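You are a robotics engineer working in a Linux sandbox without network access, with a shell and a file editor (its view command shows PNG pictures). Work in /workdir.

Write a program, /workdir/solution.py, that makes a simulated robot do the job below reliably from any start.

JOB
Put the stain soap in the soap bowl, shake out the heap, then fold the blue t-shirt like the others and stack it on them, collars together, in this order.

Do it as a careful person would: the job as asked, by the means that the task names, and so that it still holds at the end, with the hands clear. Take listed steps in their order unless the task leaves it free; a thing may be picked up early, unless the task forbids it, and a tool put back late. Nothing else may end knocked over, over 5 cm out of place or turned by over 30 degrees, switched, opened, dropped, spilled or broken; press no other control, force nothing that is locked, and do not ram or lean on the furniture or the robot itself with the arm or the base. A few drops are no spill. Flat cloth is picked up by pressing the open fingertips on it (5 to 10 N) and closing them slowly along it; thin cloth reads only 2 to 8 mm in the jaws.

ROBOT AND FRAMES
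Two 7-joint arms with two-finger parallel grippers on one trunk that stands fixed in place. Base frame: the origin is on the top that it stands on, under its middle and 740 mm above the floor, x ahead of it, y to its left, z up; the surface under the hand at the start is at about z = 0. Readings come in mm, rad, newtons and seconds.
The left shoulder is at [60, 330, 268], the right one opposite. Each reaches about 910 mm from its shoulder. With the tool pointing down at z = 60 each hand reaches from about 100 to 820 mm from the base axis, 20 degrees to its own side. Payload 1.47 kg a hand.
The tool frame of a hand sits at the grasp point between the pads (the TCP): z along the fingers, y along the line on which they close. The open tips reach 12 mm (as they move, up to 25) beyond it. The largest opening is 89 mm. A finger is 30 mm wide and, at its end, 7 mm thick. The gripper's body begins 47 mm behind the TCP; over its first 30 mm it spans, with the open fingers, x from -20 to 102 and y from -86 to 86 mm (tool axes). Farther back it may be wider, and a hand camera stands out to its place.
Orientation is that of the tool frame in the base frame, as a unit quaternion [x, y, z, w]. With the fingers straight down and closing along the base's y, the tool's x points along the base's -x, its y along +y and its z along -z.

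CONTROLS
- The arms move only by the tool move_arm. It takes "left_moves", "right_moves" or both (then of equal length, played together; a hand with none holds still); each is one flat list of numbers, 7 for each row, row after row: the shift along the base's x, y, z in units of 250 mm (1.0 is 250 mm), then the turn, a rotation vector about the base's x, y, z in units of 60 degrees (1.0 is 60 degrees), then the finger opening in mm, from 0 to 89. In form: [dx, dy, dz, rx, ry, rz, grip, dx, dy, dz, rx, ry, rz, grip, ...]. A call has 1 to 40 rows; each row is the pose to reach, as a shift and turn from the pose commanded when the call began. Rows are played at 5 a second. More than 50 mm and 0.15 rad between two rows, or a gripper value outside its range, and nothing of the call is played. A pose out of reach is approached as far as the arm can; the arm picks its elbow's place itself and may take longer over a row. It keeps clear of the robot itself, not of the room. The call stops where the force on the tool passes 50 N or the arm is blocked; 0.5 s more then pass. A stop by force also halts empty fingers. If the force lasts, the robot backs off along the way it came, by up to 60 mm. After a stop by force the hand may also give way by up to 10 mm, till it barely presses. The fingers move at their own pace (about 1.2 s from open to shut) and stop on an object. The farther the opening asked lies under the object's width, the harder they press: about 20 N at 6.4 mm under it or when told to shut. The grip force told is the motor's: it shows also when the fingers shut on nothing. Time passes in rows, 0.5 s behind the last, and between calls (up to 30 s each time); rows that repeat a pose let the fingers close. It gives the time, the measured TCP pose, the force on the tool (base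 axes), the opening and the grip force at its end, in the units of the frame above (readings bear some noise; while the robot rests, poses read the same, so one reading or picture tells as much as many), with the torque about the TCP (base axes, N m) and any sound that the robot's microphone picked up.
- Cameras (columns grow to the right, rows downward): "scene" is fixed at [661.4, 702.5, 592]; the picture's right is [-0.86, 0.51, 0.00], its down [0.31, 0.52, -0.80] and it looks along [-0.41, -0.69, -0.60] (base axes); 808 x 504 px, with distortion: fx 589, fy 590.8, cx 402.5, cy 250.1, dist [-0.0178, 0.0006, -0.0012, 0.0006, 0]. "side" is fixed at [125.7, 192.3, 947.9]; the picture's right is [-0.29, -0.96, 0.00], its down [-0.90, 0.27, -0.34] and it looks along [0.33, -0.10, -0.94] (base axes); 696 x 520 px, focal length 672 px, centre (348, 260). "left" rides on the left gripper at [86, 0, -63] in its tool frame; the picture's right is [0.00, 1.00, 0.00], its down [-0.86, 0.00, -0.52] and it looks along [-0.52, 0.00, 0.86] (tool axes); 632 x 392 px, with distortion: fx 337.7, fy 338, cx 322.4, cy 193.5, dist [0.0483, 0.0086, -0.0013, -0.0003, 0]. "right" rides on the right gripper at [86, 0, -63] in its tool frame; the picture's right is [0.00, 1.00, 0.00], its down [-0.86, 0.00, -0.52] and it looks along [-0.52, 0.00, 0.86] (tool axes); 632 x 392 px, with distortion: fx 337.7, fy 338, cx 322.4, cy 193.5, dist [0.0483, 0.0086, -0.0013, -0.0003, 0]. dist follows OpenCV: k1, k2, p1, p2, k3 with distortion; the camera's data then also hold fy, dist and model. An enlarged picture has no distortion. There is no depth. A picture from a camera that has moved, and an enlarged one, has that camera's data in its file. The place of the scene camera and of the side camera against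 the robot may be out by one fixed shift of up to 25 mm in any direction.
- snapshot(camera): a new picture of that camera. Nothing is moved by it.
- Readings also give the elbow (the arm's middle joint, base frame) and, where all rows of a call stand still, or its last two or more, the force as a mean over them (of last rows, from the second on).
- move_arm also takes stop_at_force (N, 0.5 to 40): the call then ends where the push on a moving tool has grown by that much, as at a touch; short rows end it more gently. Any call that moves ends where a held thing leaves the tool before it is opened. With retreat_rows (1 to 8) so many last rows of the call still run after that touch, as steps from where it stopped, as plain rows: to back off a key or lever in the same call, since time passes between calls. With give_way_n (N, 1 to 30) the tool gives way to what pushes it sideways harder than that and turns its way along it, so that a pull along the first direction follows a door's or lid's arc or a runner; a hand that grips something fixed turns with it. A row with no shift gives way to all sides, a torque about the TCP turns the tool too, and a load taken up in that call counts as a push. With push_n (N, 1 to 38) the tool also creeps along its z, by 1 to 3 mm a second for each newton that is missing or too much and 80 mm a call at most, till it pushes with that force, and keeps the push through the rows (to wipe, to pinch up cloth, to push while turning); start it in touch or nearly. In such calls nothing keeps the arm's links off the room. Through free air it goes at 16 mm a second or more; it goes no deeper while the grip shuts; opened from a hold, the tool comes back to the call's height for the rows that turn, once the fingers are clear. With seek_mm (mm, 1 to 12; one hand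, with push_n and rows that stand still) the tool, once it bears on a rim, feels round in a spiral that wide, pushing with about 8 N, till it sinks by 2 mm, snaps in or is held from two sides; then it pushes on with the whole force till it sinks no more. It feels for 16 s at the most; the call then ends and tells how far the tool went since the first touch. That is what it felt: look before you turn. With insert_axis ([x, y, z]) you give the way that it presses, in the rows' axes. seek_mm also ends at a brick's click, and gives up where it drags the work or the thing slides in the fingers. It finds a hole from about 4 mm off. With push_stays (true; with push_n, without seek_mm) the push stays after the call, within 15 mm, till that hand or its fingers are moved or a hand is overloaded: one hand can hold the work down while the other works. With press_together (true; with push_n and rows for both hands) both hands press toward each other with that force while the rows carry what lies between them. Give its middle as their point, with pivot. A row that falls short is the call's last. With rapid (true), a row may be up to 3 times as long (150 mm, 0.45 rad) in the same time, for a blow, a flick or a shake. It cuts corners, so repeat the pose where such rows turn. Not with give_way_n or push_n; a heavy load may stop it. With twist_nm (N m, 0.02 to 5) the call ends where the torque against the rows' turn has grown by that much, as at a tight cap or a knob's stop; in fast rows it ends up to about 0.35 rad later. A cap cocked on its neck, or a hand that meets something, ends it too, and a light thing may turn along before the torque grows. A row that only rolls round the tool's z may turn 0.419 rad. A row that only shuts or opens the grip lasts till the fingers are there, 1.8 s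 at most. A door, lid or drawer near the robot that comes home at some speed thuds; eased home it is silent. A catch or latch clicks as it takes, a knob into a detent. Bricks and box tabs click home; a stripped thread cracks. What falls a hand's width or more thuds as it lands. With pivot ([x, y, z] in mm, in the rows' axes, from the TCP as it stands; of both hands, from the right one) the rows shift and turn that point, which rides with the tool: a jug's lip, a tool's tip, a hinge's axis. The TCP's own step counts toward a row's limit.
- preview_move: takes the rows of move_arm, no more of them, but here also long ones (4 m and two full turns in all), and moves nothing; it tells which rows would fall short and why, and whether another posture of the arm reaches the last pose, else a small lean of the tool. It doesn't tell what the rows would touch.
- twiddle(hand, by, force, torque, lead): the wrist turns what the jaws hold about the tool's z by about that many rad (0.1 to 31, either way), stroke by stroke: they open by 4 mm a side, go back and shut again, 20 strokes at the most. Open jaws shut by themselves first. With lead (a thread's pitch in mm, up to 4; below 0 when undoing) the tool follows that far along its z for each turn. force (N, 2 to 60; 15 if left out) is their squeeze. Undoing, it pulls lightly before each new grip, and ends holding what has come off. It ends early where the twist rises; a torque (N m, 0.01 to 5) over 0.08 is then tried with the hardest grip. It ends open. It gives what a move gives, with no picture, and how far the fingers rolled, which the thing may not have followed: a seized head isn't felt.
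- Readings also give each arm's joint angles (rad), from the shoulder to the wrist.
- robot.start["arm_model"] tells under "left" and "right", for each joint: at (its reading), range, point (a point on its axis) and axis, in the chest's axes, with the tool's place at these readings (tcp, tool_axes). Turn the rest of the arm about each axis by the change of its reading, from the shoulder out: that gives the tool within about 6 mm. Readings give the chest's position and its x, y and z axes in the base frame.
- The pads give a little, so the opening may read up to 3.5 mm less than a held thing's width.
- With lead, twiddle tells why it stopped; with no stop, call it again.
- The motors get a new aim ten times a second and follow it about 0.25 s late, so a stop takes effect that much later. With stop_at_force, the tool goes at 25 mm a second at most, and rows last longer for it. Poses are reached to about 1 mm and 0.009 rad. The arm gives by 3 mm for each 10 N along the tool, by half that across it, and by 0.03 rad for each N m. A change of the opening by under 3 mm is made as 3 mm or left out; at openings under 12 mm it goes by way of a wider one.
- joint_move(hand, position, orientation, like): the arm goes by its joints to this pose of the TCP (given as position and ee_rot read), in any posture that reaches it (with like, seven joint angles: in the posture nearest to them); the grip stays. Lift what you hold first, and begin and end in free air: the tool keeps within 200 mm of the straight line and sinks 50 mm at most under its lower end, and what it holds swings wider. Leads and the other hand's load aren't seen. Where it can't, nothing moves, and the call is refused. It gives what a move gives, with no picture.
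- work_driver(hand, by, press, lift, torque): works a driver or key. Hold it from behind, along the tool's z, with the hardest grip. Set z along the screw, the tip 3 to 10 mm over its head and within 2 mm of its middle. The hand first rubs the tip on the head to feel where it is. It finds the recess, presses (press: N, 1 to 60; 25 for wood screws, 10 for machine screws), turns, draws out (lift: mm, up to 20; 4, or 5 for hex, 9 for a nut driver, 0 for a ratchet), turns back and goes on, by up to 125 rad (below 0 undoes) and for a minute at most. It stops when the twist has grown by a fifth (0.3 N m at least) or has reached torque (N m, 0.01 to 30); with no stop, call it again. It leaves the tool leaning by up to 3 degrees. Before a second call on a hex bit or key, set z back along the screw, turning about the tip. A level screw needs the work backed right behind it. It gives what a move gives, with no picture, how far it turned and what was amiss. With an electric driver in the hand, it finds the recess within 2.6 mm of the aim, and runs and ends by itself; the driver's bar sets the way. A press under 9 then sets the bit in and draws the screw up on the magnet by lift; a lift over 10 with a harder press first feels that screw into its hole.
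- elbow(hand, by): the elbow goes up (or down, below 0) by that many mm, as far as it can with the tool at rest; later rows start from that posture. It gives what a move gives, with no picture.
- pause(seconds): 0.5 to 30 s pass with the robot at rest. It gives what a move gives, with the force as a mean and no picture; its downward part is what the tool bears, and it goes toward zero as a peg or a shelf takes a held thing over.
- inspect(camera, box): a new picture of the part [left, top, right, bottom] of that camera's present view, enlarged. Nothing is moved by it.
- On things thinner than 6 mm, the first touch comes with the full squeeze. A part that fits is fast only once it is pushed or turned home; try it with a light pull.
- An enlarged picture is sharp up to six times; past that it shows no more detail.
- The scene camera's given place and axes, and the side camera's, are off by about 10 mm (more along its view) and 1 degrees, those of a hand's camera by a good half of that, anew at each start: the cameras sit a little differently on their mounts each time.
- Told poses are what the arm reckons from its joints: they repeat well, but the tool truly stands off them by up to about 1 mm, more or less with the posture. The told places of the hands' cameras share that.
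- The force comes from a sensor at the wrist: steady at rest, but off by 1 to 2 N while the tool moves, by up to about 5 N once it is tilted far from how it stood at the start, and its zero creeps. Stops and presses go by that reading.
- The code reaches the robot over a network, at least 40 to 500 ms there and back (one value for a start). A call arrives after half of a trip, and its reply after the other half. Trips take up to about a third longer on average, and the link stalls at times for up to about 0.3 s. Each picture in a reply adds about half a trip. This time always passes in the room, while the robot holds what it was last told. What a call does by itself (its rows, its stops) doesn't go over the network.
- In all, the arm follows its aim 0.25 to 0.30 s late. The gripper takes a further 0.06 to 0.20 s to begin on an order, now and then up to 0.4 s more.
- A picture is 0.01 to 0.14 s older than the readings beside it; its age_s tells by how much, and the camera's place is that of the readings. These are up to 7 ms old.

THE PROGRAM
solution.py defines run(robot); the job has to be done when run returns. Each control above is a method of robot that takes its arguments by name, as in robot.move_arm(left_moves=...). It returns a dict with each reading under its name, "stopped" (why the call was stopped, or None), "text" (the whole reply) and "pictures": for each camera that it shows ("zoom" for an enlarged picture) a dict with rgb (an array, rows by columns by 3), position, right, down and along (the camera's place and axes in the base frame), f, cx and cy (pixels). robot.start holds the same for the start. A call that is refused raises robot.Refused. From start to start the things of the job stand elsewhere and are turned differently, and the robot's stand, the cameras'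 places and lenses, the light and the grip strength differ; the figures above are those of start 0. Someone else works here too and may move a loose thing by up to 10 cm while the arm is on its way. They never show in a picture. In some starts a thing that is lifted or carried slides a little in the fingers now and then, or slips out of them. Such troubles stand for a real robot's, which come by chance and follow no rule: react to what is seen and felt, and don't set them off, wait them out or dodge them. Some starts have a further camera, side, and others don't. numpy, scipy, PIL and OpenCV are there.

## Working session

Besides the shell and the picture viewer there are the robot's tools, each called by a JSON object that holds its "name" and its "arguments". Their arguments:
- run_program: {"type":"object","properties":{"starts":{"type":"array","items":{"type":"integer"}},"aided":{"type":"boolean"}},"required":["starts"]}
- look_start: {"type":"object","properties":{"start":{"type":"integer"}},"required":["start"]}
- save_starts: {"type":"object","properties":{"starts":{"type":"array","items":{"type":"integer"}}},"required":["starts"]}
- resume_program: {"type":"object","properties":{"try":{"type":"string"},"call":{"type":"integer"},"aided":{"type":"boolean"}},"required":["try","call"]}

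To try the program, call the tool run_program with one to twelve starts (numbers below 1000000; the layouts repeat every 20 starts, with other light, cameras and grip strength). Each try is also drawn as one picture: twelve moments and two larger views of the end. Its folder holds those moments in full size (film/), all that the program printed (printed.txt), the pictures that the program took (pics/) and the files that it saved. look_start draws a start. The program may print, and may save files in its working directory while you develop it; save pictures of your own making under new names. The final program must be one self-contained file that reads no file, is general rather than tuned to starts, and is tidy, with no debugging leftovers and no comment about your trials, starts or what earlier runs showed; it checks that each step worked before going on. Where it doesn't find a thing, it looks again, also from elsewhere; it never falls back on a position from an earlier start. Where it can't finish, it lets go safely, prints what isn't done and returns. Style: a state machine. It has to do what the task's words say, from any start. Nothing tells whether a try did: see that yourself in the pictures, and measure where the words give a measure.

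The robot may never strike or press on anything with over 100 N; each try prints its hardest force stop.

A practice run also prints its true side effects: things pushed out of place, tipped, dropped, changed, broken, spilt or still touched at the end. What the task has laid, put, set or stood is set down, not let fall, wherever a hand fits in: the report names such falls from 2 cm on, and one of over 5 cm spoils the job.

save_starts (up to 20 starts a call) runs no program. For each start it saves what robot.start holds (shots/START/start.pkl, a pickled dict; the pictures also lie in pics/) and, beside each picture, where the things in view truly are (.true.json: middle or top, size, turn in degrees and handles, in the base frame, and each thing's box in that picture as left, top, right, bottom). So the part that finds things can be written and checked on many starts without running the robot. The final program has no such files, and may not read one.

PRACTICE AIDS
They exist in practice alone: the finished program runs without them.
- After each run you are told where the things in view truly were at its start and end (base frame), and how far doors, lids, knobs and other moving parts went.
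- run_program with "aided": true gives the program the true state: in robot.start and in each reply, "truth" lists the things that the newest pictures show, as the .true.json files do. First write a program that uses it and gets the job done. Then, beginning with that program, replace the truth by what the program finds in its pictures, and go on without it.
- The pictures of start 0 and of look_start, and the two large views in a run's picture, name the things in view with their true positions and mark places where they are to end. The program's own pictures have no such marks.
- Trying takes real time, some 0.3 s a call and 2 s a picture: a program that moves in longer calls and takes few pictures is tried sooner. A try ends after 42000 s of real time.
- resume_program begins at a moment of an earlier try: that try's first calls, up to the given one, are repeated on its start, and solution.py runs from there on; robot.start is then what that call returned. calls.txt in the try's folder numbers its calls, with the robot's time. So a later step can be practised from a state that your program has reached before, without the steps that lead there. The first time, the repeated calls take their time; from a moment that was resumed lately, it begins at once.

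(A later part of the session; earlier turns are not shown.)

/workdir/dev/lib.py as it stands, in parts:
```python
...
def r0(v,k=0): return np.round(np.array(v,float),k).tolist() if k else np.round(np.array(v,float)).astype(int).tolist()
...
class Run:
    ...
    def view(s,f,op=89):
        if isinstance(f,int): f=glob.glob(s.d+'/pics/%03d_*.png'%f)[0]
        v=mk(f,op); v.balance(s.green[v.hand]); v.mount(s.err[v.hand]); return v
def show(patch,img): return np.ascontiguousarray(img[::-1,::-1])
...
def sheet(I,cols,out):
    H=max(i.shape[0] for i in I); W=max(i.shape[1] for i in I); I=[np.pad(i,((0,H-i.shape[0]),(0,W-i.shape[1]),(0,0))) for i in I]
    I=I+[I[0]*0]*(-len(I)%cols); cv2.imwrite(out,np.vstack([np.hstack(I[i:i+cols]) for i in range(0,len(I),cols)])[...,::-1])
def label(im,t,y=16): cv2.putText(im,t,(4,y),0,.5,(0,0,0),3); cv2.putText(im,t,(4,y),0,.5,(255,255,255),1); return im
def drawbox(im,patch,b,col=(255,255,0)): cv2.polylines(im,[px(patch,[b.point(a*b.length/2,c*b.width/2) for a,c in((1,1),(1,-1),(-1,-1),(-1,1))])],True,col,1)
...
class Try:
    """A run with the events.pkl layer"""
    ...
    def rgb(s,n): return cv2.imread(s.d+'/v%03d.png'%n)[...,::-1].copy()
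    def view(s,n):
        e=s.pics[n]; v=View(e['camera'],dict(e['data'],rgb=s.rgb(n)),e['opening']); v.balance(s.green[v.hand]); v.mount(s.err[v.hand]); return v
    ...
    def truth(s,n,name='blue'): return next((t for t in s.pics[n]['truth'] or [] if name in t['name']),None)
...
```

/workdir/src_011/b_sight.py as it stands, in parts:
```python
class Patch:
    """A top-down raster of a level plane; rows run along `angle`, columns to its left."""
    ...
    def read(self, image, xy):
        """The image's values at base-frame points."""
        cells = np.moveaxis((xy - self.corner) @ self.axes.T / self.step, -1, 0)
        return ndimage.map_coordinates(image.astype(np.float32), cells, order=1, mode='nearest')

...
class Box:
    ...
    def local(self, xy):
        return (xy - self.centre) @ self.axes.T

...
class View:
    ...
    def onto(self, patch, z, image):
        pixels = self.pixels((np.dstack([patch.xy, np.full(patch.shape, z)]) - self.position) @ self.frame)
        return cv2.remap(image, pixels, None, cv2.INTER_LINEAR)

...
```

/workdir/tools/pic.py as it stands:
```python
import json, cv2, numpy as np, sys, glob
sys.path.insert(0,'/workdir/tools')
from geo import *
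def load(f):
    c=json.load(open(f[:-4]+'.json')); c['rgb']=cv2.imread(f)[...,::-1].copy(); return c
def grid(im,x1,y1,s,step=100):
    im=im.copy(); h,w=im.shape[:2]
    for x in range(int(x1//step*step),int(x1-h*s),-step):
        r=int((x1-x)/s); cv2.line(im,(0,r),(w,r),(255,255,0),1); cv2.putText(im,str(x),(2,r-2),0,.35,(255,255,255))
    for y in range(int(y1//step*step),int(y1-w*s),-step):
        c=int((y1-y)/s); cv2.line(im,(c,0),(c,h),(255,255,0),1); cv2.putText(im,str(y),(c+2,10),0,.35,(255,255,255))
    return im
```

```bash
cd /workdir; cut -c1-230 runs/012_start63/log.txt | grep -v snapshot; cat > dev/xs.py <<'E'
exec(open('/workdir/dev/lib.py').read())
T=Try(sorted(glob.glob('/workdir/runs/%03d_*'%int(sys.argv[1])))[0]); I=[]
for n,e in T.pics.items():
    if e['tag']: I.append(label(cv2.resize(T.rgb(n),(505,315)),'%d %s %s'%(n,e['tag'],e['camera'])))
for e in T.looks:
    if e['state']=='check_stack':
        v=T.view(e['n']); q=Patch(T.pile.centre,(157,252),1.,T.pile.angle); im=show(q,v.onto(q,55,v.rgb)); drawbox(im,q,T.pile); I.append(im); t=T.truth(e['n'])
        print('corners',r0(T.pile.local(np.array(t['own_corners'])[:,:2])),'neck',r0(T.pile.local(np.array(t['neck'][:2]))),'top',t['top_z'])
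sheet(I,4,'/workdir/view/a.png')
E
python dev/xs.py 12
```

```text
[292.6, -85.4, 6.7, 232.9, 222.6] {1: array([188.88540965,   9.28581147]), -1: array([ 189.14096521, -201.23641075])}
ways {'left': (8, 135, 90, 0, 0, 25), 'right': (8, -135, 90, 10, 0, 0)}
take cost 33.5 {'left': ([211, -8, 1], -128, 9, '->', [452, -432, 80], ''), 'right': ([206, -179, 4], -38, 20, '->', [445, -603, 68], '')}
  2 joint_move t 293.3 real 19   R [326, -390, 404] 88.8 [-0.3, 0.2, -0.5]   | q [-0.2, -0.8, -0.0, 2.2, 0.0, 1.5, -0.0]
  3 move_arm t 295.1 real 8 1  L [326, 389, 404] 69.6 [-0.1, 0.0, -0.5] R [326, -389, 404] 70.0 [-0.4, 0.1, -0.5]   | q [-0.2, -0.8, -0.0, 2.2, 0.0, 1.5, -0.0] [-0.2, -0.8, -0.0, 2.2, 0.0, 1.5, -0.0]
  4 joint_move t 297.7 real 11   L [208, -6, 164] 69.6 [0.0, 0.2, -0.1]   | q [1.2, -0.3, 0.0, 2.6, -0.1, 0.7, -1.0]
  5 joint_move t 299.8 real 8   R [213, -184, 162] 69.6 [0.0, -0.2, 0.6]   | q [0.4, -0.8, 0.0, 2.9, 0.3, 1.2, 1.0]
  6 move_arm t 301.2 real 7 3  L [208, -6, 47] 69.6 [-0.2, -0.1, -0.3] R [213, -184, 49] 69.6 [0.0, -0.5, 0.4]   | q [1.1, -0.0, 0.1, 2.7, -0.2, 0.3, -0.9] [0.5, -0.4, 0.0, 3.0, 0.5, 0.7, 0.8]
  7 move_arm t 308.6 real 250 9 {'push_n': 7} L [212, -14, 31] 7.6 [1.3, -5.1, 7.9] R [211, -176, 33] 7.2 [1.2, 6.3, 6.7]   | q [1.1, 0.1, 0.0, 2.7, -0.3, 0.2, -0.8] [0.6, -0.3, 0.0, 3.0, 0.6, 0.6, 0.7]
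  10 move_arm t 312.3 real 182 10  L [378, 19, 226] 6.8 [1.5, -9.7, 1.1] R [396, -161, 248] 6.8 [-2.2, 10.3, -1.8]   | q [0.9, -0.3, -0.2, 2.5, -0.1, 0.6, -1.3] [0.3, -0.5, 0.0, 2.6, 0.3, 0.8, 0.9]
  14 move_arm t 317.8 real 204 15  L [608, -368, 268] 4.8 [1.8, -6.6, 1.7] R [658, -551, 328] 6.8 [-2.5, 7.1, -2.3]   | q [0.9, 1.1, 0.0, 0.9, -0.0, -0.1, -1.3] [-0.2, 0.6, -0.4, 0.9, 0.5, 1.6, 0.1]
  18 move_arm t 322.5 real 85 12  L [439, -411, 86] 4.8 [-0.2, -6.8, -0.8] R [439, -606, 86] 6.8 [0.0, 7.5, 0.8]   | q [1.1, 1.1, 0.0, 1.2, 0.1, -0.3, -1.2] [-0.2, 0.3, -0.5, 2.2, 0.6, 0.8, -0.4]
  21 move_arm t 327.6 real 90 7  L [405, -378, 180] 30.0 [0.1, 0.3, -0.4] R [409, -646, 194] 31.6 [0.1, 0.6, 0.1]   | q [1.2, 0.8, -0.0, 1.6, 0.1, -0.3, -1.2] [-0.2, 0.1, -0.6, 2.1, 0.3, 1.1, -0.3]
STATE check_stack n 21 t 327.6 real 3895 15:44:37
  22 joint_move t 330.8 real 7   L [326, 390, 405] 30.0 [-0.3, 0.0, -0.5]   | q [-0.2, -0.8, -0.0, 2.2, 0.0, 1.5, -0.0]
  23 joint_move t 332.8 real 4   R [326, -388, 404] 31.6 [-0.9, 0.4, -0.5]   | q [-0.2, -0.8, -0.0, 2.2, 0.0, 1.5, -0.0]
  24 move_arm t 334.6 real 3 1  R [326, -389, 404] 88.8 [-0.2, 0.3, -0.3]   | q [-0.2, -0.8, -0.0, 2.2, 0.0, 1.5, -0.0]
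  25 joint_move t 336.4 real 4   R [480, -516, 421] 88.8 [-0.2, 0.7, -0.5]   | q [-0.5, -0.4, -0.0, 2.0, 0.4, 1.1, -0.8]
END real 3916
corners [[-114, -53], [103, -102], [27, 63], [48, -54]] neck [-115, -14] top 113.0
```

View /workdir/view/a.png

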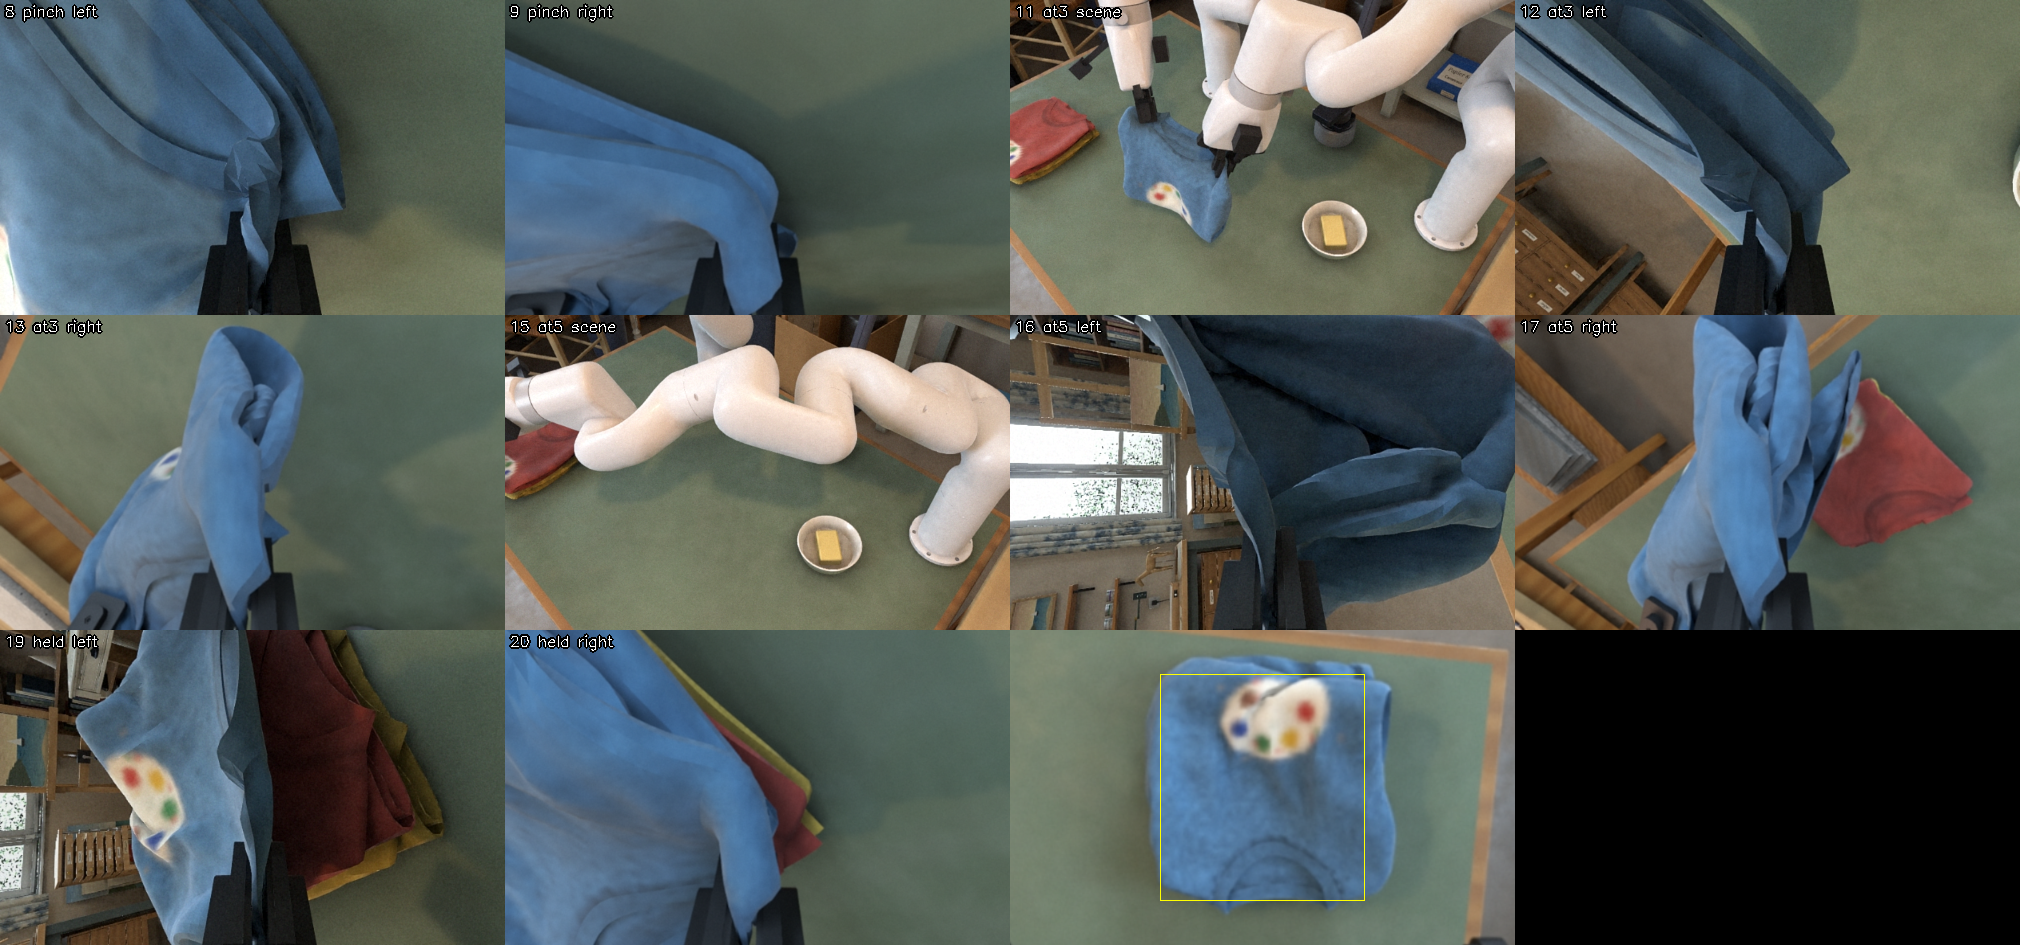

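```bash
cd /workdir; ls; ls src dev tools; wc -l src/*.py; cat tools/build.sh tools/xbuild.sh
```

```text
__pycache__
dev
pics
runs
shots
solution.py
src
src_011
start0
tools
view
dev:
c_cloth_old.py
cal008.json
cal1.py
chroma.py
e1.py
e2.py
e3.py
kin.py
lib.py
lib0.py
lib1.py
mos.py
packs.py
sheet_looks.py
t1.py
t2.py
t_carry.py
t_fake.py
t_heap.py
t_masks.py
t_pk.py
t_plan.py
t_sol.py
t_spot.py
t_st.py
t_st2.py
t_survey.py
xs.py

src:
a_motion.py
b_sight.py
c_cloth.py
d_hands.py
dev_log.py
dev_resume.py
e4.py
e5.py
e_job.py
v009.py
v011.py
x1.py

tools:
build.sh
fake.py
fake2.py
fake3.py
geo.py
mont.py
pic.py
stages.py
xbuild.sh
zoomlook.py
  319 src/a_motion.py
  293 src/b_sight.py
  106 src/c_cloth.py
  197 src/d_hands.py
   77 src/dev_log.py
   22 src/dev_resume.py
  187 src/e4.py
   11 src/e5.py
  348 src/e_job.py
    5 src/v009.py
   15 src/v011.py
    7 src/x1.py
 1587 total
#!/bin/sh
# build.sh [variant]: joins the sources; with a variant, the development layer too
cd /workdir/src; cat a_motion.py b_sight.py c_cloth.py d_hands.py e_job.py > ../solution.py
[ -n "$1" ] && cat dev_log.py $1.py >> ../solution.py
wc -l ../solution.py
#!/bin/sh
cd /workdir/src; cat a_motion.py b_sight.py c_cloth.py d_hands.py e_job.py dev_log.py dev_resume.py $1.py > ../solution.py; python -m py_compile ../solution.py && wc -l ../solution.py
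```

```bash
cd /workdir; cat src/a_motion.py
```

```text
import collections
import itertools

import cv2
import numpy as np
from scipy import ndimage
from scipy.optimize import least_squares
from scipy.spatial.transform import Rotation as Rot

HANDS = ('left', 'right')
OTHER = {'left': 'right', 'right': 'left'}
SIDE = {'left': 1, 'right': -1}
TIP = 24.0                      # the shut fingertips reach this far beyond the TCP
DOWN = Rot.from_quat([1, 0, 0, 0])
SOAP = (70.0, 45.0, 25.0)
BOWL_RADIUS, BOWL_HEIGHT = 63.0, 35.0
PILE_HEIGHT = 41.0
HEM = 345.0                     # the t-shirt is about this wide


class Trouble(Exception):
    """A step went wrong in a way that calls for letting go and looking again."""


def unit(degrees):
    return np.array([np.cos(np.radians(degrees)), np.sin(np.radians(degrees))])


def heading(v):
    return float(np.degrees(np.arctan2(v[1], v[0])))


def wrap(angle, period=360.0):
    return (angle + period / 2) % period - period / 2


def norm(v):
    return np.linalg.norm(v, axis=-1)


def at(xy, z):
    return np.array([xy[0], xy[1], z], float)


def tool(camera, lean=0.0, toward=None):
    """Fingers down with the hand camera on the side `camera`, then leaning to the heading `toward`."""
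    axis = at(unit((camera if toward is None else toward) - 90), 0)
    return Rot.from_rotvec(np.radians(lean) * axis) * Rot.from_euler('z', camera, degrees=True) * DOWN


def tcp_of(pose):
    return pose[0] - TIP * pose[1].apply([0, 0, 1])


def between(a, b, share):
    turn = (b[1] * a[1].inv()).as_rotvec()
    return a[0] + share * (b[0] - a[0]), Rot.from_rotvec(share * turn) * a[1]


class Arm:
    """Kinematics of one arm, for many postures at once."""

    def __init__(self, model, chest):
        self.zero = np.array(model['at'])
        self.limits = np.array(model['range'])
        self.points = np.array(model['point']) + chest
        self.axes = np.array(model['axis']) / norm(np.array(model['axis']))[:, None]
        self.tcp = np.array(model['tcp']) + chest
        self.frame = Rot.from_matrix(np.array(model['tool_axes']).T).as_matrix()
        self.skew = [np.cross(np.eye(3), a) for a in self.axes]
        self.base = self.points[0, :2]

    def forward(self, q):
        turn, shift = np.tile(np.eye(3), (len(q), 1, 1)), np.zeros((len(q), 3))
        points, axes = [], []
        for i, k in enumerate(self.skew):
            points.append(turn @ self.points[i] + shift)
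            axes.append(turn @ self.axes[i])
            a = (q[:, i] - self.zero[i])[:, None, None]
            turn = turn @ (np.eye(3) + np.sin(a) * k + (1 - np.cos(a)) * (k @ k))
            shift = points[-1] - turn @ self.points[i]
        return turn @ self.tcp + shift, turn @ self.frame, np.stack(points, 1), np.stack(axes, 1)

    def inverse(self, q, tcp, frame, steps, freedom=(1, 1, .4, 1, 1, 1, 1)):
        """Damped least squares from q; gives the postures and what is left of the error."""
        weight = np.array(freedom)
        for step in range(steps + 1):
            t, m, points, axes = self.forward(q)
            error = np.c_[(tcp - t) / 300, Rot.from_matrix(frame @ m.transpose(0, 2, 1)).as_rotvec()]
            if step == steps:
                return q, norm(error)
            jac = np.concatenate([np.cross(axes, t[:, None] - points) / 300, axes], 2) * weight[:, None] ** .5
            gain = np.linalg.solve(jac.transpose(0, 2, 1) @ jac + 5e-4 * np.eye(6), error[..., None])
            dq = (jac @ gain)[..., 0] * weight ** .5
            q = np.clip(q + dq / np.maximum(1, abs(dq).max(1, keepdims=True) / .4), *self.limits.T)

    def posture(self, tcp, frame):
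        """The elbow-up posture for each pose."""
        out = tcp[:, :2] - self.base
        bearing = np.arctan2(out[:, 1], out[:, 0])
        spin = np.arctan2(frame[:, 1, 0], frame[:, 0, 0]) - bearing
        q = np.tile([0, 0, 0, 1.9, 0, 1.2, 0], (len(tcp), 1))
        axes = self.forward(q[:1])[3][0]
        q[:, 0] = bearing * np.sign(axes[0, 2])
        q[:, 6] = wrap(spin, 2 * np.pi) * np.sign(axes[6, 2])
        return self.inverse(q, tcp, frame, 12, (1, 1, .02, 1, 1, 1, 1))

    def balls(self, q):
        """The arm as balls (x, y, z, radius): column, upper arm, forearm, wrist, gripper and camera."""
        t, m, p, _ = self.forward(q)
        y, z = m[:, :, 1], m[:, :, 2]
        camera = t + m @ [86, 0, -70]
        rods = [(p[:, 0] - [0, 0, 230], p[:, 0], 95, 4), (p[:, 0], p[:, 2], 60, 5), (p[:, 3], p[:, 4], 55, 6),
                (p[:, 4] + 20 * z, t - 180 * z, 50, 2), (t - 150 * z, t - 85 * z, 44, 2),
                (t - 55 * z - 42 * y, t - 55 * z + 42 * y, 26, 3), (camera, camera, 24, 1), (t - 15 * z, t, 20, 2)]
        return np.stack([np.c_[a + k * (b - a), np.full(len(q), r)]
                         for a, b, r, n in rods for k in np.linspace(0, 1, n)], 1)

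    def follow(self, paths, counts):
        """Tracks paths of fingertip poses; gives for each its first posture, its strain and its balls."""
        tips = np.array([[p[0] for p in path] for path in paths])
        turns = [Rot.concatenate([path[k][1] for path in paths]) for k in range(len(paths[0]))]
        frame = turns[0].as_matrix()
        q, miss = self.posture(tips[:, 0] - TIP * frame[:, :, 2], frame)
        postures, jump = [q], np.zeros(len(paths))
        for k, count in enumerate(counts):
            turn = (turns[k + 1] * turns[k].inv()).as_rotvec()
            for share in np.arange(1, count + 1) / count:
                frame = (Rot.from_rotvec(share * turn) * turns[k]).as_matrix()
                tip = tips[:, k] + share * (tips[:, k + 1] - tips[:, k])
                q, error = self.inverse(q, tip - TIP * frame[:, :, 2], frame, 4)
                miss, jump = np.maximum(miss, error), np.maximum(jump, abs(q - postures[-1]).max(1))
                postures.append(q)
        q = np.stack(postures, 1)
        balls = self.balls(q.reshape(-1, 7)).reshape(*q.shape[:2], -1, 4)
        over = lambda x: np.maximum(x, 0).reshape(len(paths), -1).max(1)
        room = np.minimum(q - self.limits[:, 0], self.limits[:, 1] - q)
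        hand, links = balls[:, :, 15:], balls[:, :, 9:17]
        strain = (2000 * over(miss - .004) + 30 * over(jump - .6) + 100 * over(.12 - room) + 30 * over(1.0 - q[..., 3])
                  + 20 * over(.45 - abs(q[..., 5])) + 5 * over(abs(q[..., 6]) - 2.4)
                  + over(90 + links[..., 3] - links[..., 2]) / 5 + over(38 - hand[:, :, :-2, 2])
                  + over(85 + hand[..., 3] - norm(hand[..., :2] - self.base) - np.maximum(hand[..., 2] - 330, 0)) / 2
                  + over(85 + balls[:, :, 9:, 3] - norm(balls[:, :, 9:, :2])) / 2)
        return q[:, 0], strain, balls


def gap(a, b):
    """Least distance between two arms' balls that move in step."""
    return (norm(a[..., :, None, :3] - b[..., None, :, :3]) - a[..., :, None, 3] - b[..., None, :, 3]).min()


class Option:
    """One way for a hand to do a step: a path of fingertip poses, its cost and the choices behind it."""

    def __init__(self, path, cost=0.0, **choices):
        self.path, self.cost, self.posture = path, cost, None
        self.__dict__.update(choices)


class Plan:
    """The options chosen for the working hands, and where an idle hand waits."""

    def __init__(self, options, idle, cost):
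        self.options, self.idle, self.cost = options, idle, cost
        self.hands = list(options)

    def part(self, first, last=None):
        return {hand: option.path[first:last] for hand, option in self.options.items()}


def cheapest(plans):
    return min(plans, key=lambda plan: plan.cost, default=Plan({}, {}, np.inf))


class Rig:
    """The two arms, moved by fingertip poses."""

    def __init__(self, robot):
        self.robot, self.last = robot, robot.start
        chest = np.array(robot.start['chest position'])
        self.arms = {h: Arm(robot.start['arm_model'][h], chest) for h in HANDS}
        self.pose = {h: self.measured(h) for h in HANDS}
        self.grip = {h: min(89.0, round(self.opening(h))) for h in HANDS}

    def measured(self, hand):
        turn = Rot.from_quat(self.last[hand + '_ee_rot'])
        return np.array(self.last[hand + '_position']) + TIP * turn.apply([0, 0, 1]), turn

    def opening(self, hand):
        return self.last[hand + '_opening']

    def force(self, hand):
        return np.array(self.last[hand + '_force'])

    def joints(self, hand):
        return np.array(self.last[hand + '_joint angles'])

    @staticmethod
    def rest_pose(hand, aside=False):
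        if aside:
            return np.array([250.0, 540.0 * SIDE[hand], 400.0]), tool(45 * SIDE[hand], 10)
        return np.array([330.0, 390.0 * SIDE[hand], 380.0]), tool(10 * SIDE[hand], 10)

    def choose(self, options):
        """The cheapest Plan whose options are in reach and keep the arms clear of each other."""
        paths = [o.path for group in options.values() for o in group]
        tips = np.array([[p[0] for p in path] for path in paths])
        turns = [Rot.concatenate([path[k][1] for path in paths]) for k in range(tips.shape[1])]
        counts = [int(max(norm(tips[:, k + 1] - tips[:, k]).max() / 90,
                          (turns[k + 1] * turns[k].inv()).magnitude().max() / .35)) + 1 for k in range(len(turns) - 1)]
        ranked = []
        for hand in HANDS:
            group = options.get(hand) or [Option([self.rest_pose(hand, aside)], float(aside)) for aside in (False, True)]
            postures, strain, balls = self.arms[hand].follow([o.path for o in group], counts if hand in options else [])
            total = strain + [o.cost for o in group]
            ranked.append([(total[i], group[i], postures[i], balls[i].astype(np.float32)) for i in np.argsort(total)[:14]])
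        best, best_cost = None, np.inf
        for left, right in sorted(itertools.product(*ranked), key=lambda pair: pair[0][0] + pair[1][0]):
            cost = left[0] + right[0]
            if cost >= best_cost:
                break
            cost += max(0, 60 - gap(left[3], right[3])) ** 2 / 70
            if cost < best_cost:
                best, best_cost = dict(zip(HANDS, (left, right))), cost
        for _, option, posture, _ in best.values():
            option.posture = posture
        return Plan({h: best[h][1] for h in options}, {h: best[h][1] for h in HANDS if h not in options}, best_cost)

    def assign(self, jobs, options):
        """Deals the jobs out to the hands in the cheapest way; options(hand, job) lists the ways to do one."""
        return cheapest(self.choose({hand: options(hand, job) for hand, job in zip(order, jobs)})
                        for order in itertools.permutations(HANDS, len(jobs)))

    def rows(self, hand, steps):
        tcp, turn = tcp_of(self.pose[hand]), self.pose[hand][1]
        return [float(v) for pose, grip in steps
                for v in (*(tcp_of(pose) - tcp) / 250, *(pose[1] * turn.inv()).as_rotvec() / (np.pi / 3), grip)]

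    def play(self, plan, **how):
        """Plays rows of (pose, opening) for one or both hands; raises Trouble where they fall short."""
        total = len(next(iter(plan.values())))
        size = -(-total // -(-total // 40))
        touching = 'push_n' in how or 'stop_at_force' in how
        for first in range(0, total, size):
            part = {hand: steps[first:first + size] for hand, steps in plan.items()}
            try:
                self.last = self.robot.move_arm(**{h + '_moves': self.rows(h, s) for h, s in part.items()}, **how)
            except self.robot.Refused as refusal:
                raise Trouble(str(refusal))
            short = False
            for hand, steps in part.items():
                aim, self.grip[hand] = steps[-1]
                now = self.measured(hand)
                off = norm(now[0] - aim[0]) > 14 or (now[1] * aim[1].inv()).magnitude() > .08
                self.pose[hand] = now if off or touching or self.last['stopped'] else aim
                short |= off
            if not touching and (short or self.last['stopped']):
                raise Trouble(self.last['stopped'] or 'a move fell short')

    def move(self, paths, grip=None, step=48.0, hold=0, **how):
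        """Moves the hands in step through their fingertip poses, by at most `step` mm a row."""
        turn = min(.44, step * .003) if step > 50 else .145
        now, plan = {h: self.pose[h] for h in paths}, {h: [] for h in paths}
        grips = {h: self.grip[h] if grip is None else grip for h in paths}
        for aims in zip(*paths.values()):
            aims = dict(zip(paths, aims))
            count = 1
            for hand, aim in aims.items():
                angle = (aim[1] * now[hand][1].inv()).magnitude()
                count = max(count, int((norm(aim[0] - now[hand][0]) + TIP * angle) / step) + 1, int(angle / turn) + 1)
            for hand, aim in aims.items():
                plan[hand] += [(between(now[hand], aim, k / count), grips[hand]) for k in range(1, count + 1)]
            now = aims
        if step > 50:
            how['rapid'] = True
        self.play({h: steps + steps[-1:] * hold for h, steps in plan.items()}, **how)

    def shift(self, hands, by, **how):
        self.move({h: [(self.pose[h][0] + by, self.pose[h][1])] for h in hands}, **how)

    def set_grip(self, hands, opening):
        self.play({h: [(self.pose[h], opening)] for h in hands})

    def jump(self, hand, pose, posture=None):
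        """Goes by the joints to a pose in free air; by rows along the same way where that is refused."""
        arm, tcp = self.arms[hand], tcp_of(pose)
        if posture is None:
            posture = arm.posture(tcp[None], pose[1].as_matrix()[None])[0][0]
        if abs(posture - self.joints(hand)).max() < .25 and norm(pose[0] - self.pose[hand][0]) < 5:
            return
        try:
            self.last = self.robot.joint_move(hand=hand, position=tcp.tolist(), orientation=pose[1].as_quat().tolist(),
                                              like=[float(v) for v in posture])
        except self.robot.Refused:
            tcps, frames, _, _ = arm.forward(np.linspace(self.joints(hand), posture, 8)[1:-1])
            tips = tcps + TIP * frames[:, :, 2]
            tips[:, 2] = np.maximum(tips[:, 2], min(pose[0][2], self.pose[hand][0][2]))
            return self.move({hand: list(zip(tips, Rot.from_matrix(frames))) + [pose]})
        self.pose[hand] = pose
        if self.last['stopped'] or norm(self.measured(hand)[0] - pose[0]) > 14:
            self.pose[hand] = self.measured(hand)
            raise Trouble(self.last['stopped'] or 'a move fell short')

    def rest(self, hands=HANDS):
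        for hand in sorted(hands, key=lambda h: -self.pose[h][0][2]):
            self.jump(hand, self.rest_pose(hand))

    def approach(self, plan, opening):
        """Brings the working hands to their first poses, by way of their own sides, and an idle hand to rest."""
        if len(plan.hands) == 2 or all(self.pose[h][0][2] < 350 for h in HANDS):
            self.rest()
        for hand, option in plan.idle.items():
            if norm(self.pose[OTHER[hand]][0] - option.path[0][0]) < 330:
                self.rest(plan.hands)
            self.jump(hand, option.path[0], option.posture)
        if any(abs(self.grip[h] - opening) > 2 for h in plan.hands):
            self.set_grip(plan.hands, opening)
        for hand, option in plan.options.items():
            self.jump(hand, option.path[0], option.posture)
```

```bash
cd /workdir; cat src/d_hands.py
```

```text
LEANS = ((0, 0), (20, 2), (35, 6), (-15, 3))        # leans of the tool about the closing line, with their costs
FEASIBLE = 40.0                                     # a plan that costs more is not carried out


class Style:
    """How cloth is pinched and let go; lengths in mm."""

    def __init__(self, bite, slant=0.0, thick=3.0, land=12.0, loss=0.0, follow=45.0, trail=0.0):
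        self.bite, self.slant = bite, slant         # the jaws' opening; their angle to the way the cloth is taken
        self.thick, self.land = thick, land         # the cloth's height at the pinch; the fingertips' at the end
        self.loss = loss                            # the length that the pinch gathers up
        self.follow, self.trail = follow, trail     # how far the loosened fingers go on; how they lean back then

    def pinch(self, corner, out, side=None):
        """The point and closing heading for an edge facing `out`, by a corner on its `side` if there is one."""
        inset, share = self.bite / 2 - 7, self.slant / 90
        if side is None:
            return corner - (inset + share * (12 - inset)) * out, heading(out) + self.slant
        closing = np.cos(np.radians(self.slant)) * out + np.sin(np.radians(self.slant)) * side
        return corner - (inset + share * (14 - inset)) * out - (18 + share * (inset - 18)) * side, heading(closing)


HEAP = Style(45, thick=15, land=14, follow=0)
HEM_LAY = Style(45, land=12)
FLAP_HEM = Style(45, land=12, loss=15)
FLAP_SLEEVE = Style(45, thick=5, land=20, loss=32)
HALF = Style(45, slant=45, thick=10, land=24, loss=15)
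PACKET = Style(70, thick=18, land=PILE_HEIGHT + 24, loss=12)
OVERSHOOT, SKEWS = 0.0, (0, 8, 16, 24)
SCOOPS = ((9, 0, 0), (0, 0, 6), (6, 20, 6), (6, -20, 6), (0, 20, 10), (0, -20, 10))


def touching(xy, z, turn, opening=0.0):
    """The pose in which the lowest corner of a fingertip is at height z."""
    x, y, _ = abs(turn.as_matrix()[2])
    return at(xy, z + 13 * x + (opening / 2 + 5) * y), turn


def backed(pose, by):
    """The pose drawn back along the fingers."""
    return pose[0] - by * pose[1].apply([0, 0, 1]), pose[1]


def leaving(xy, way, turn, style):
    """The last poses of a path: down, on along `way` while the cloth slides out, and up."""
    end = xy + style.follow * way
    return [touching(xy, style.land, turn, 16), touching(end, style.land + 3, turn, 16), (at(end, style.land + 110), turn)]


class Hands:
    """Plans and carries out the ways of handling the shirt."""

    def __init__(self, rig):
        self.rig = rig

    def take(self, plan, styles):
        """Presses the open fingertips on the cloth and shuts them."""
        rig, styles = self.rig, dict(zip(plan.hands, styles))
        rig.approach(plan, max(style.bite for style in styles.values()))
        rig.move({h: [(o.path[1][0] + [0, 0, styles[h].thick + 4], o.path[1][1])] for h, o in plan.options.items()})
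        wait = 4 + int(max(style.thick for style in styles.values()) / 4)
        rig.play({h: [(rig.pose[h], rig.grip[h])] * wait + [(rig.pose[h], 0)] for h in plan.hands}, push_n=7)
        self.check_hold(plan)

    def check_hold(self, plan):
        if min(self.rig.opening(hand) for hand in plan.hands) < .8:
            raise Trouble('no cloth in the jaws')

    def release(self, ends):
        """Loosens the jaws at the first of three poses, lets the cloth slide out up to the second and rises."""
        rows = {}
        for hand, (first, second, third) in ends.items():
            loose = max(self.rig.opening(hand) + 11, 16)
            rows[hand] = ([(first, loose), (between(first, second, .5), loose), (second, loose), (second, loose + 14)]
                          + [(between(second, third, k / 3), loose + 14) for k in (1, 2, 3)])
        self.rig.play(rows)

    def lay_path(self, hand, way, spot, span, style):
        """Picks up a point, hangs the shirt out and draws it down over the table toward the spot."""
        (point, _), camera, lean, turn, pitch, last_lean, far = way
        over = lambda along, z: at(spot.point(along, SIDE[hand] * span / 2), z)
        bearing = heading(over(350, 0)[:2] - self.rig.arms[hand].base)
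        toward = bearing - np.clip(wrap(bearing - spot.angle), -20, 20)
        first, high, last = tool(camera, lean), tool(camera + turn, pitch, toward), tool(camera + turn, last_lean)
        return [(at(point, 170), first), touching(point, 0, first), (at(point, 170), first), (over(250, 610), high),
                (over(far, 540), high), (over(far - 40, 420), high), (over(250, 170), tool(camera + turn, 20, toward)),
                (over(80, 50), last)] + leaving(over(10, 0)[:2], -spot.axes[0], last, style)

    def plan_lay(self, pinches, spot, style, span=None):
        """The pinches are the left hand's and the right one's: with a span the hem's corners, else any two points."""
        turn, options = wrap(spot.angle + 90 - heading(pinches[0][0] - pinches[1][0])), {}
        if abs(turn) > 140:
            return cheapest([])
        for hand, pinch in zip(HANDS, pinches):
            options[hand] = []
            for flip, (lean, cost), (last, more), pitch, extra, far in itertools.product(
                    (90, -90), LEANS, LEANS[::3], (40, 58), (0,) if span else (0, 45, -45), (540, 460) if span else (480,)):
                way = pinch, pinch[1] + flip, lean, turn + extra, pitch, last, far
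                cost += more + abs(extra) / 20 + (540 - far) / 20 * bool(span) + max(abs(turn) - 100, 0) / 2
                options[hand].append(Option(self.lay_path(hand, way, spot, span or 465, style), cost, way=way))
        plan = self.rig.choose(options)
        far = min(option.way[-1] for option in plan.options.values())
        for option in plan.options.values():
            option.way = *option.way[:-1], far
        return plan

    def lay(self, plan, spot, style, span=None):
        """Lifts the shirt by two points, pulls it taut, shakes it and lays it down."""
        rig = self.rig
        part = lambda width, first, last=None: {h: self.lay_path(h, o.way, spot, width, style)[first:last]
                                                for h, o in plan.options.items()}
        self.take(plan, [style] * 2)
        apart = lambda: norm(rig.pose['left'][0] - rig.pose['right'][0])
        rig.move(part(span or min(apart() + 70, 400), 2, 4), step=80)
        self.check_hold(plan)
        if not span:
            rig.move(part(480, 3, 4), stop_at_force=2.5)
            span = apart() - 15
        swings = [at(along * spot.axes[0], z) for along, z in ((0, 0), (70, -40), (-50, -10), (70, -40), (-50, -10), (70, -40), (0, 0))]
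        rig.play({h: [((pose[0] + swing, pose[1]), 0) for swing in swings] for h, (pose,) in part(span, 3, 4).items()}, rapid=True)
        self.check_hold(plan)
        rig.move(part(span, 4, 9), step=70)
        self.release(part(span, 8))

    def plan_fold(self, jobs):
        """Each job (pinch, landing point, style) takes cloth over a fold line in an arc."""
        def options(hand, job):
            (start, closing), end, style = job
            radius, way, found = norm(end - start) / 2, (end - start) / norm(end - start), []
            turn = -2 * wrap(closing - heading(way), 180) if 20 < style.slant < 70 else 0
            for flip, (lean, cost) in itertools.product((90, -90), LEANS):
                first = tool(closing + flip, lean)
                lasts = [(tool(closing + flip + turn, last), more + style.trail / 6) for last, more in LEANS]
                lasts += [(tool(closing + flip + turn, k * style.trail, heading(-way)), (1 - k) * style.trail / 6)
                          for k in (1, .6) if style.trail]
                for last, more in lasts:
                    arc = [(at(start + (end - start) * s, 8 + radius * k + style.land * s), between((start, first), (end, last), s)[1])
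                           for s, k in ((.12, .4), (.35, .7), (.6, .66), (.85, .3))]
                    path = [(at(start, 130), first), touching(start, 0, first)] + arc + leaving(end, way, last, style)
                    found.append(Option(path, cost + more, style=style))
            return found

        return self.rig.assign(jobs, options)

    def carry_out(self, plan):
        """Carries out a fold or a carry."""
        self.take(plan, [option.style for option in plan.options.values()])
        self.rig.move(plan.part(2, -2), step=35)
        self.check_hold(plan)
        self.release(plan.part(-3))

    @staticmethod
    def scoops(packet, corner, side):
        """Ways to pinch all layers at a corner of the collar end: the point, the outward heading, the tool and a cost."""
        for (slant, price), (tilt, lean, cost), flip in itertools.product(((45, 0), (0, 4)), SCOOPS, (90, -90)):
            style = Style(PACKET.bite, slant)
            point, out = style.pinch(corner, -packet.axes[0], side * packet.axes[1])
            if slant:
                point = corner - (style.bite / 2 - 7) * unit(out)
            turn = Rot.from_rotvec(np.radians(lean) * at(unit(out), 0)) * tool(out + flip, tilt, out + 180)
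            yield point, out, flip, turn, price + cost

    def plan_carry(self, packet, corners, pile):
        """Hangs the packet from the corners at its collar end and lays it on the pile, fold first.

        Where the pile's far edge is out of reach, the packet hangs askew and touches down with one corner."""
        def options(hand, side, skew):
            found, base = [], self.rig.arms[hand].base
            for (start, out, flip, first, cost), extra, give in itertools.product(self.scoops(packet, corners[side], side), (0, 15), (0, 25, 60, 180)):
                along, across = packet.local(start) + [PACKET.loss, 0]
                end, last_out, length = pile.point(along, across), out + pile.angle - packet.angle, packet.length / 2 - along

                def held(place):
                    off = wrap(heading(place[:2] - base) - last_out - 180)
                    lean = np.clip((norm(place[:2] - base) - 665) / 3.2 + extra, 15, 72)
                    return place, tool(last_out + flip, lean, last_out + 180 + np.clip(off, -give, give))

                def hung(share, rise):
                    ahead = unit(pile.angle + skew * share)
                    hanging = share * max((pile.point(packet.length / 2, k * packet.width / 2) - end) @ ahead for k in (1, -1))
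                    return held(at(end + hanging * ahead + share * OVERSHOOT * pile.axes[0], PILE_HEIGHT + hanging + rise))

                lifted, over = (at(start + length * packet.axes[0], length + 30), tool(out + flip, 20, out + 180)), hung(1, 45)
                middle = between(lifted, over, .5)
                path = [(at(start, 140), first), touching(start, 0, first), (at(start + 15 * packet.axes[0], 45), first), lifted,
                        (middle[0] + [0, 0, 30], middle[1]), over, hung(1, 0), hung(.5, 12)]
                found.append(Option(path + leaving(end, unit(last_out), held(end)[1], PACKET), cost + extra / 15 + give ** .5 / 2 + abs(skew) / 3,
                                    style=PACKET, way=(skew, round(wrap(out - packet.angle)), flip, cost, extra, give)))
            return found

        bases = [arm.base for arm in self.rig.arms.values()]
        sides = (1, -1) if abs(wrap(pile.angle)) < 60 else (-1, 1)
        toward = max(zip(bases, sides), key=lambda pair: norm(pile.centre - pair[0]))[1]
        return cheapest(self.rig.choose({hand: options(hand, side, toward * skew) for hand, side in zip(HANDS, sides)})
                        for skew in SKEWS)
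```

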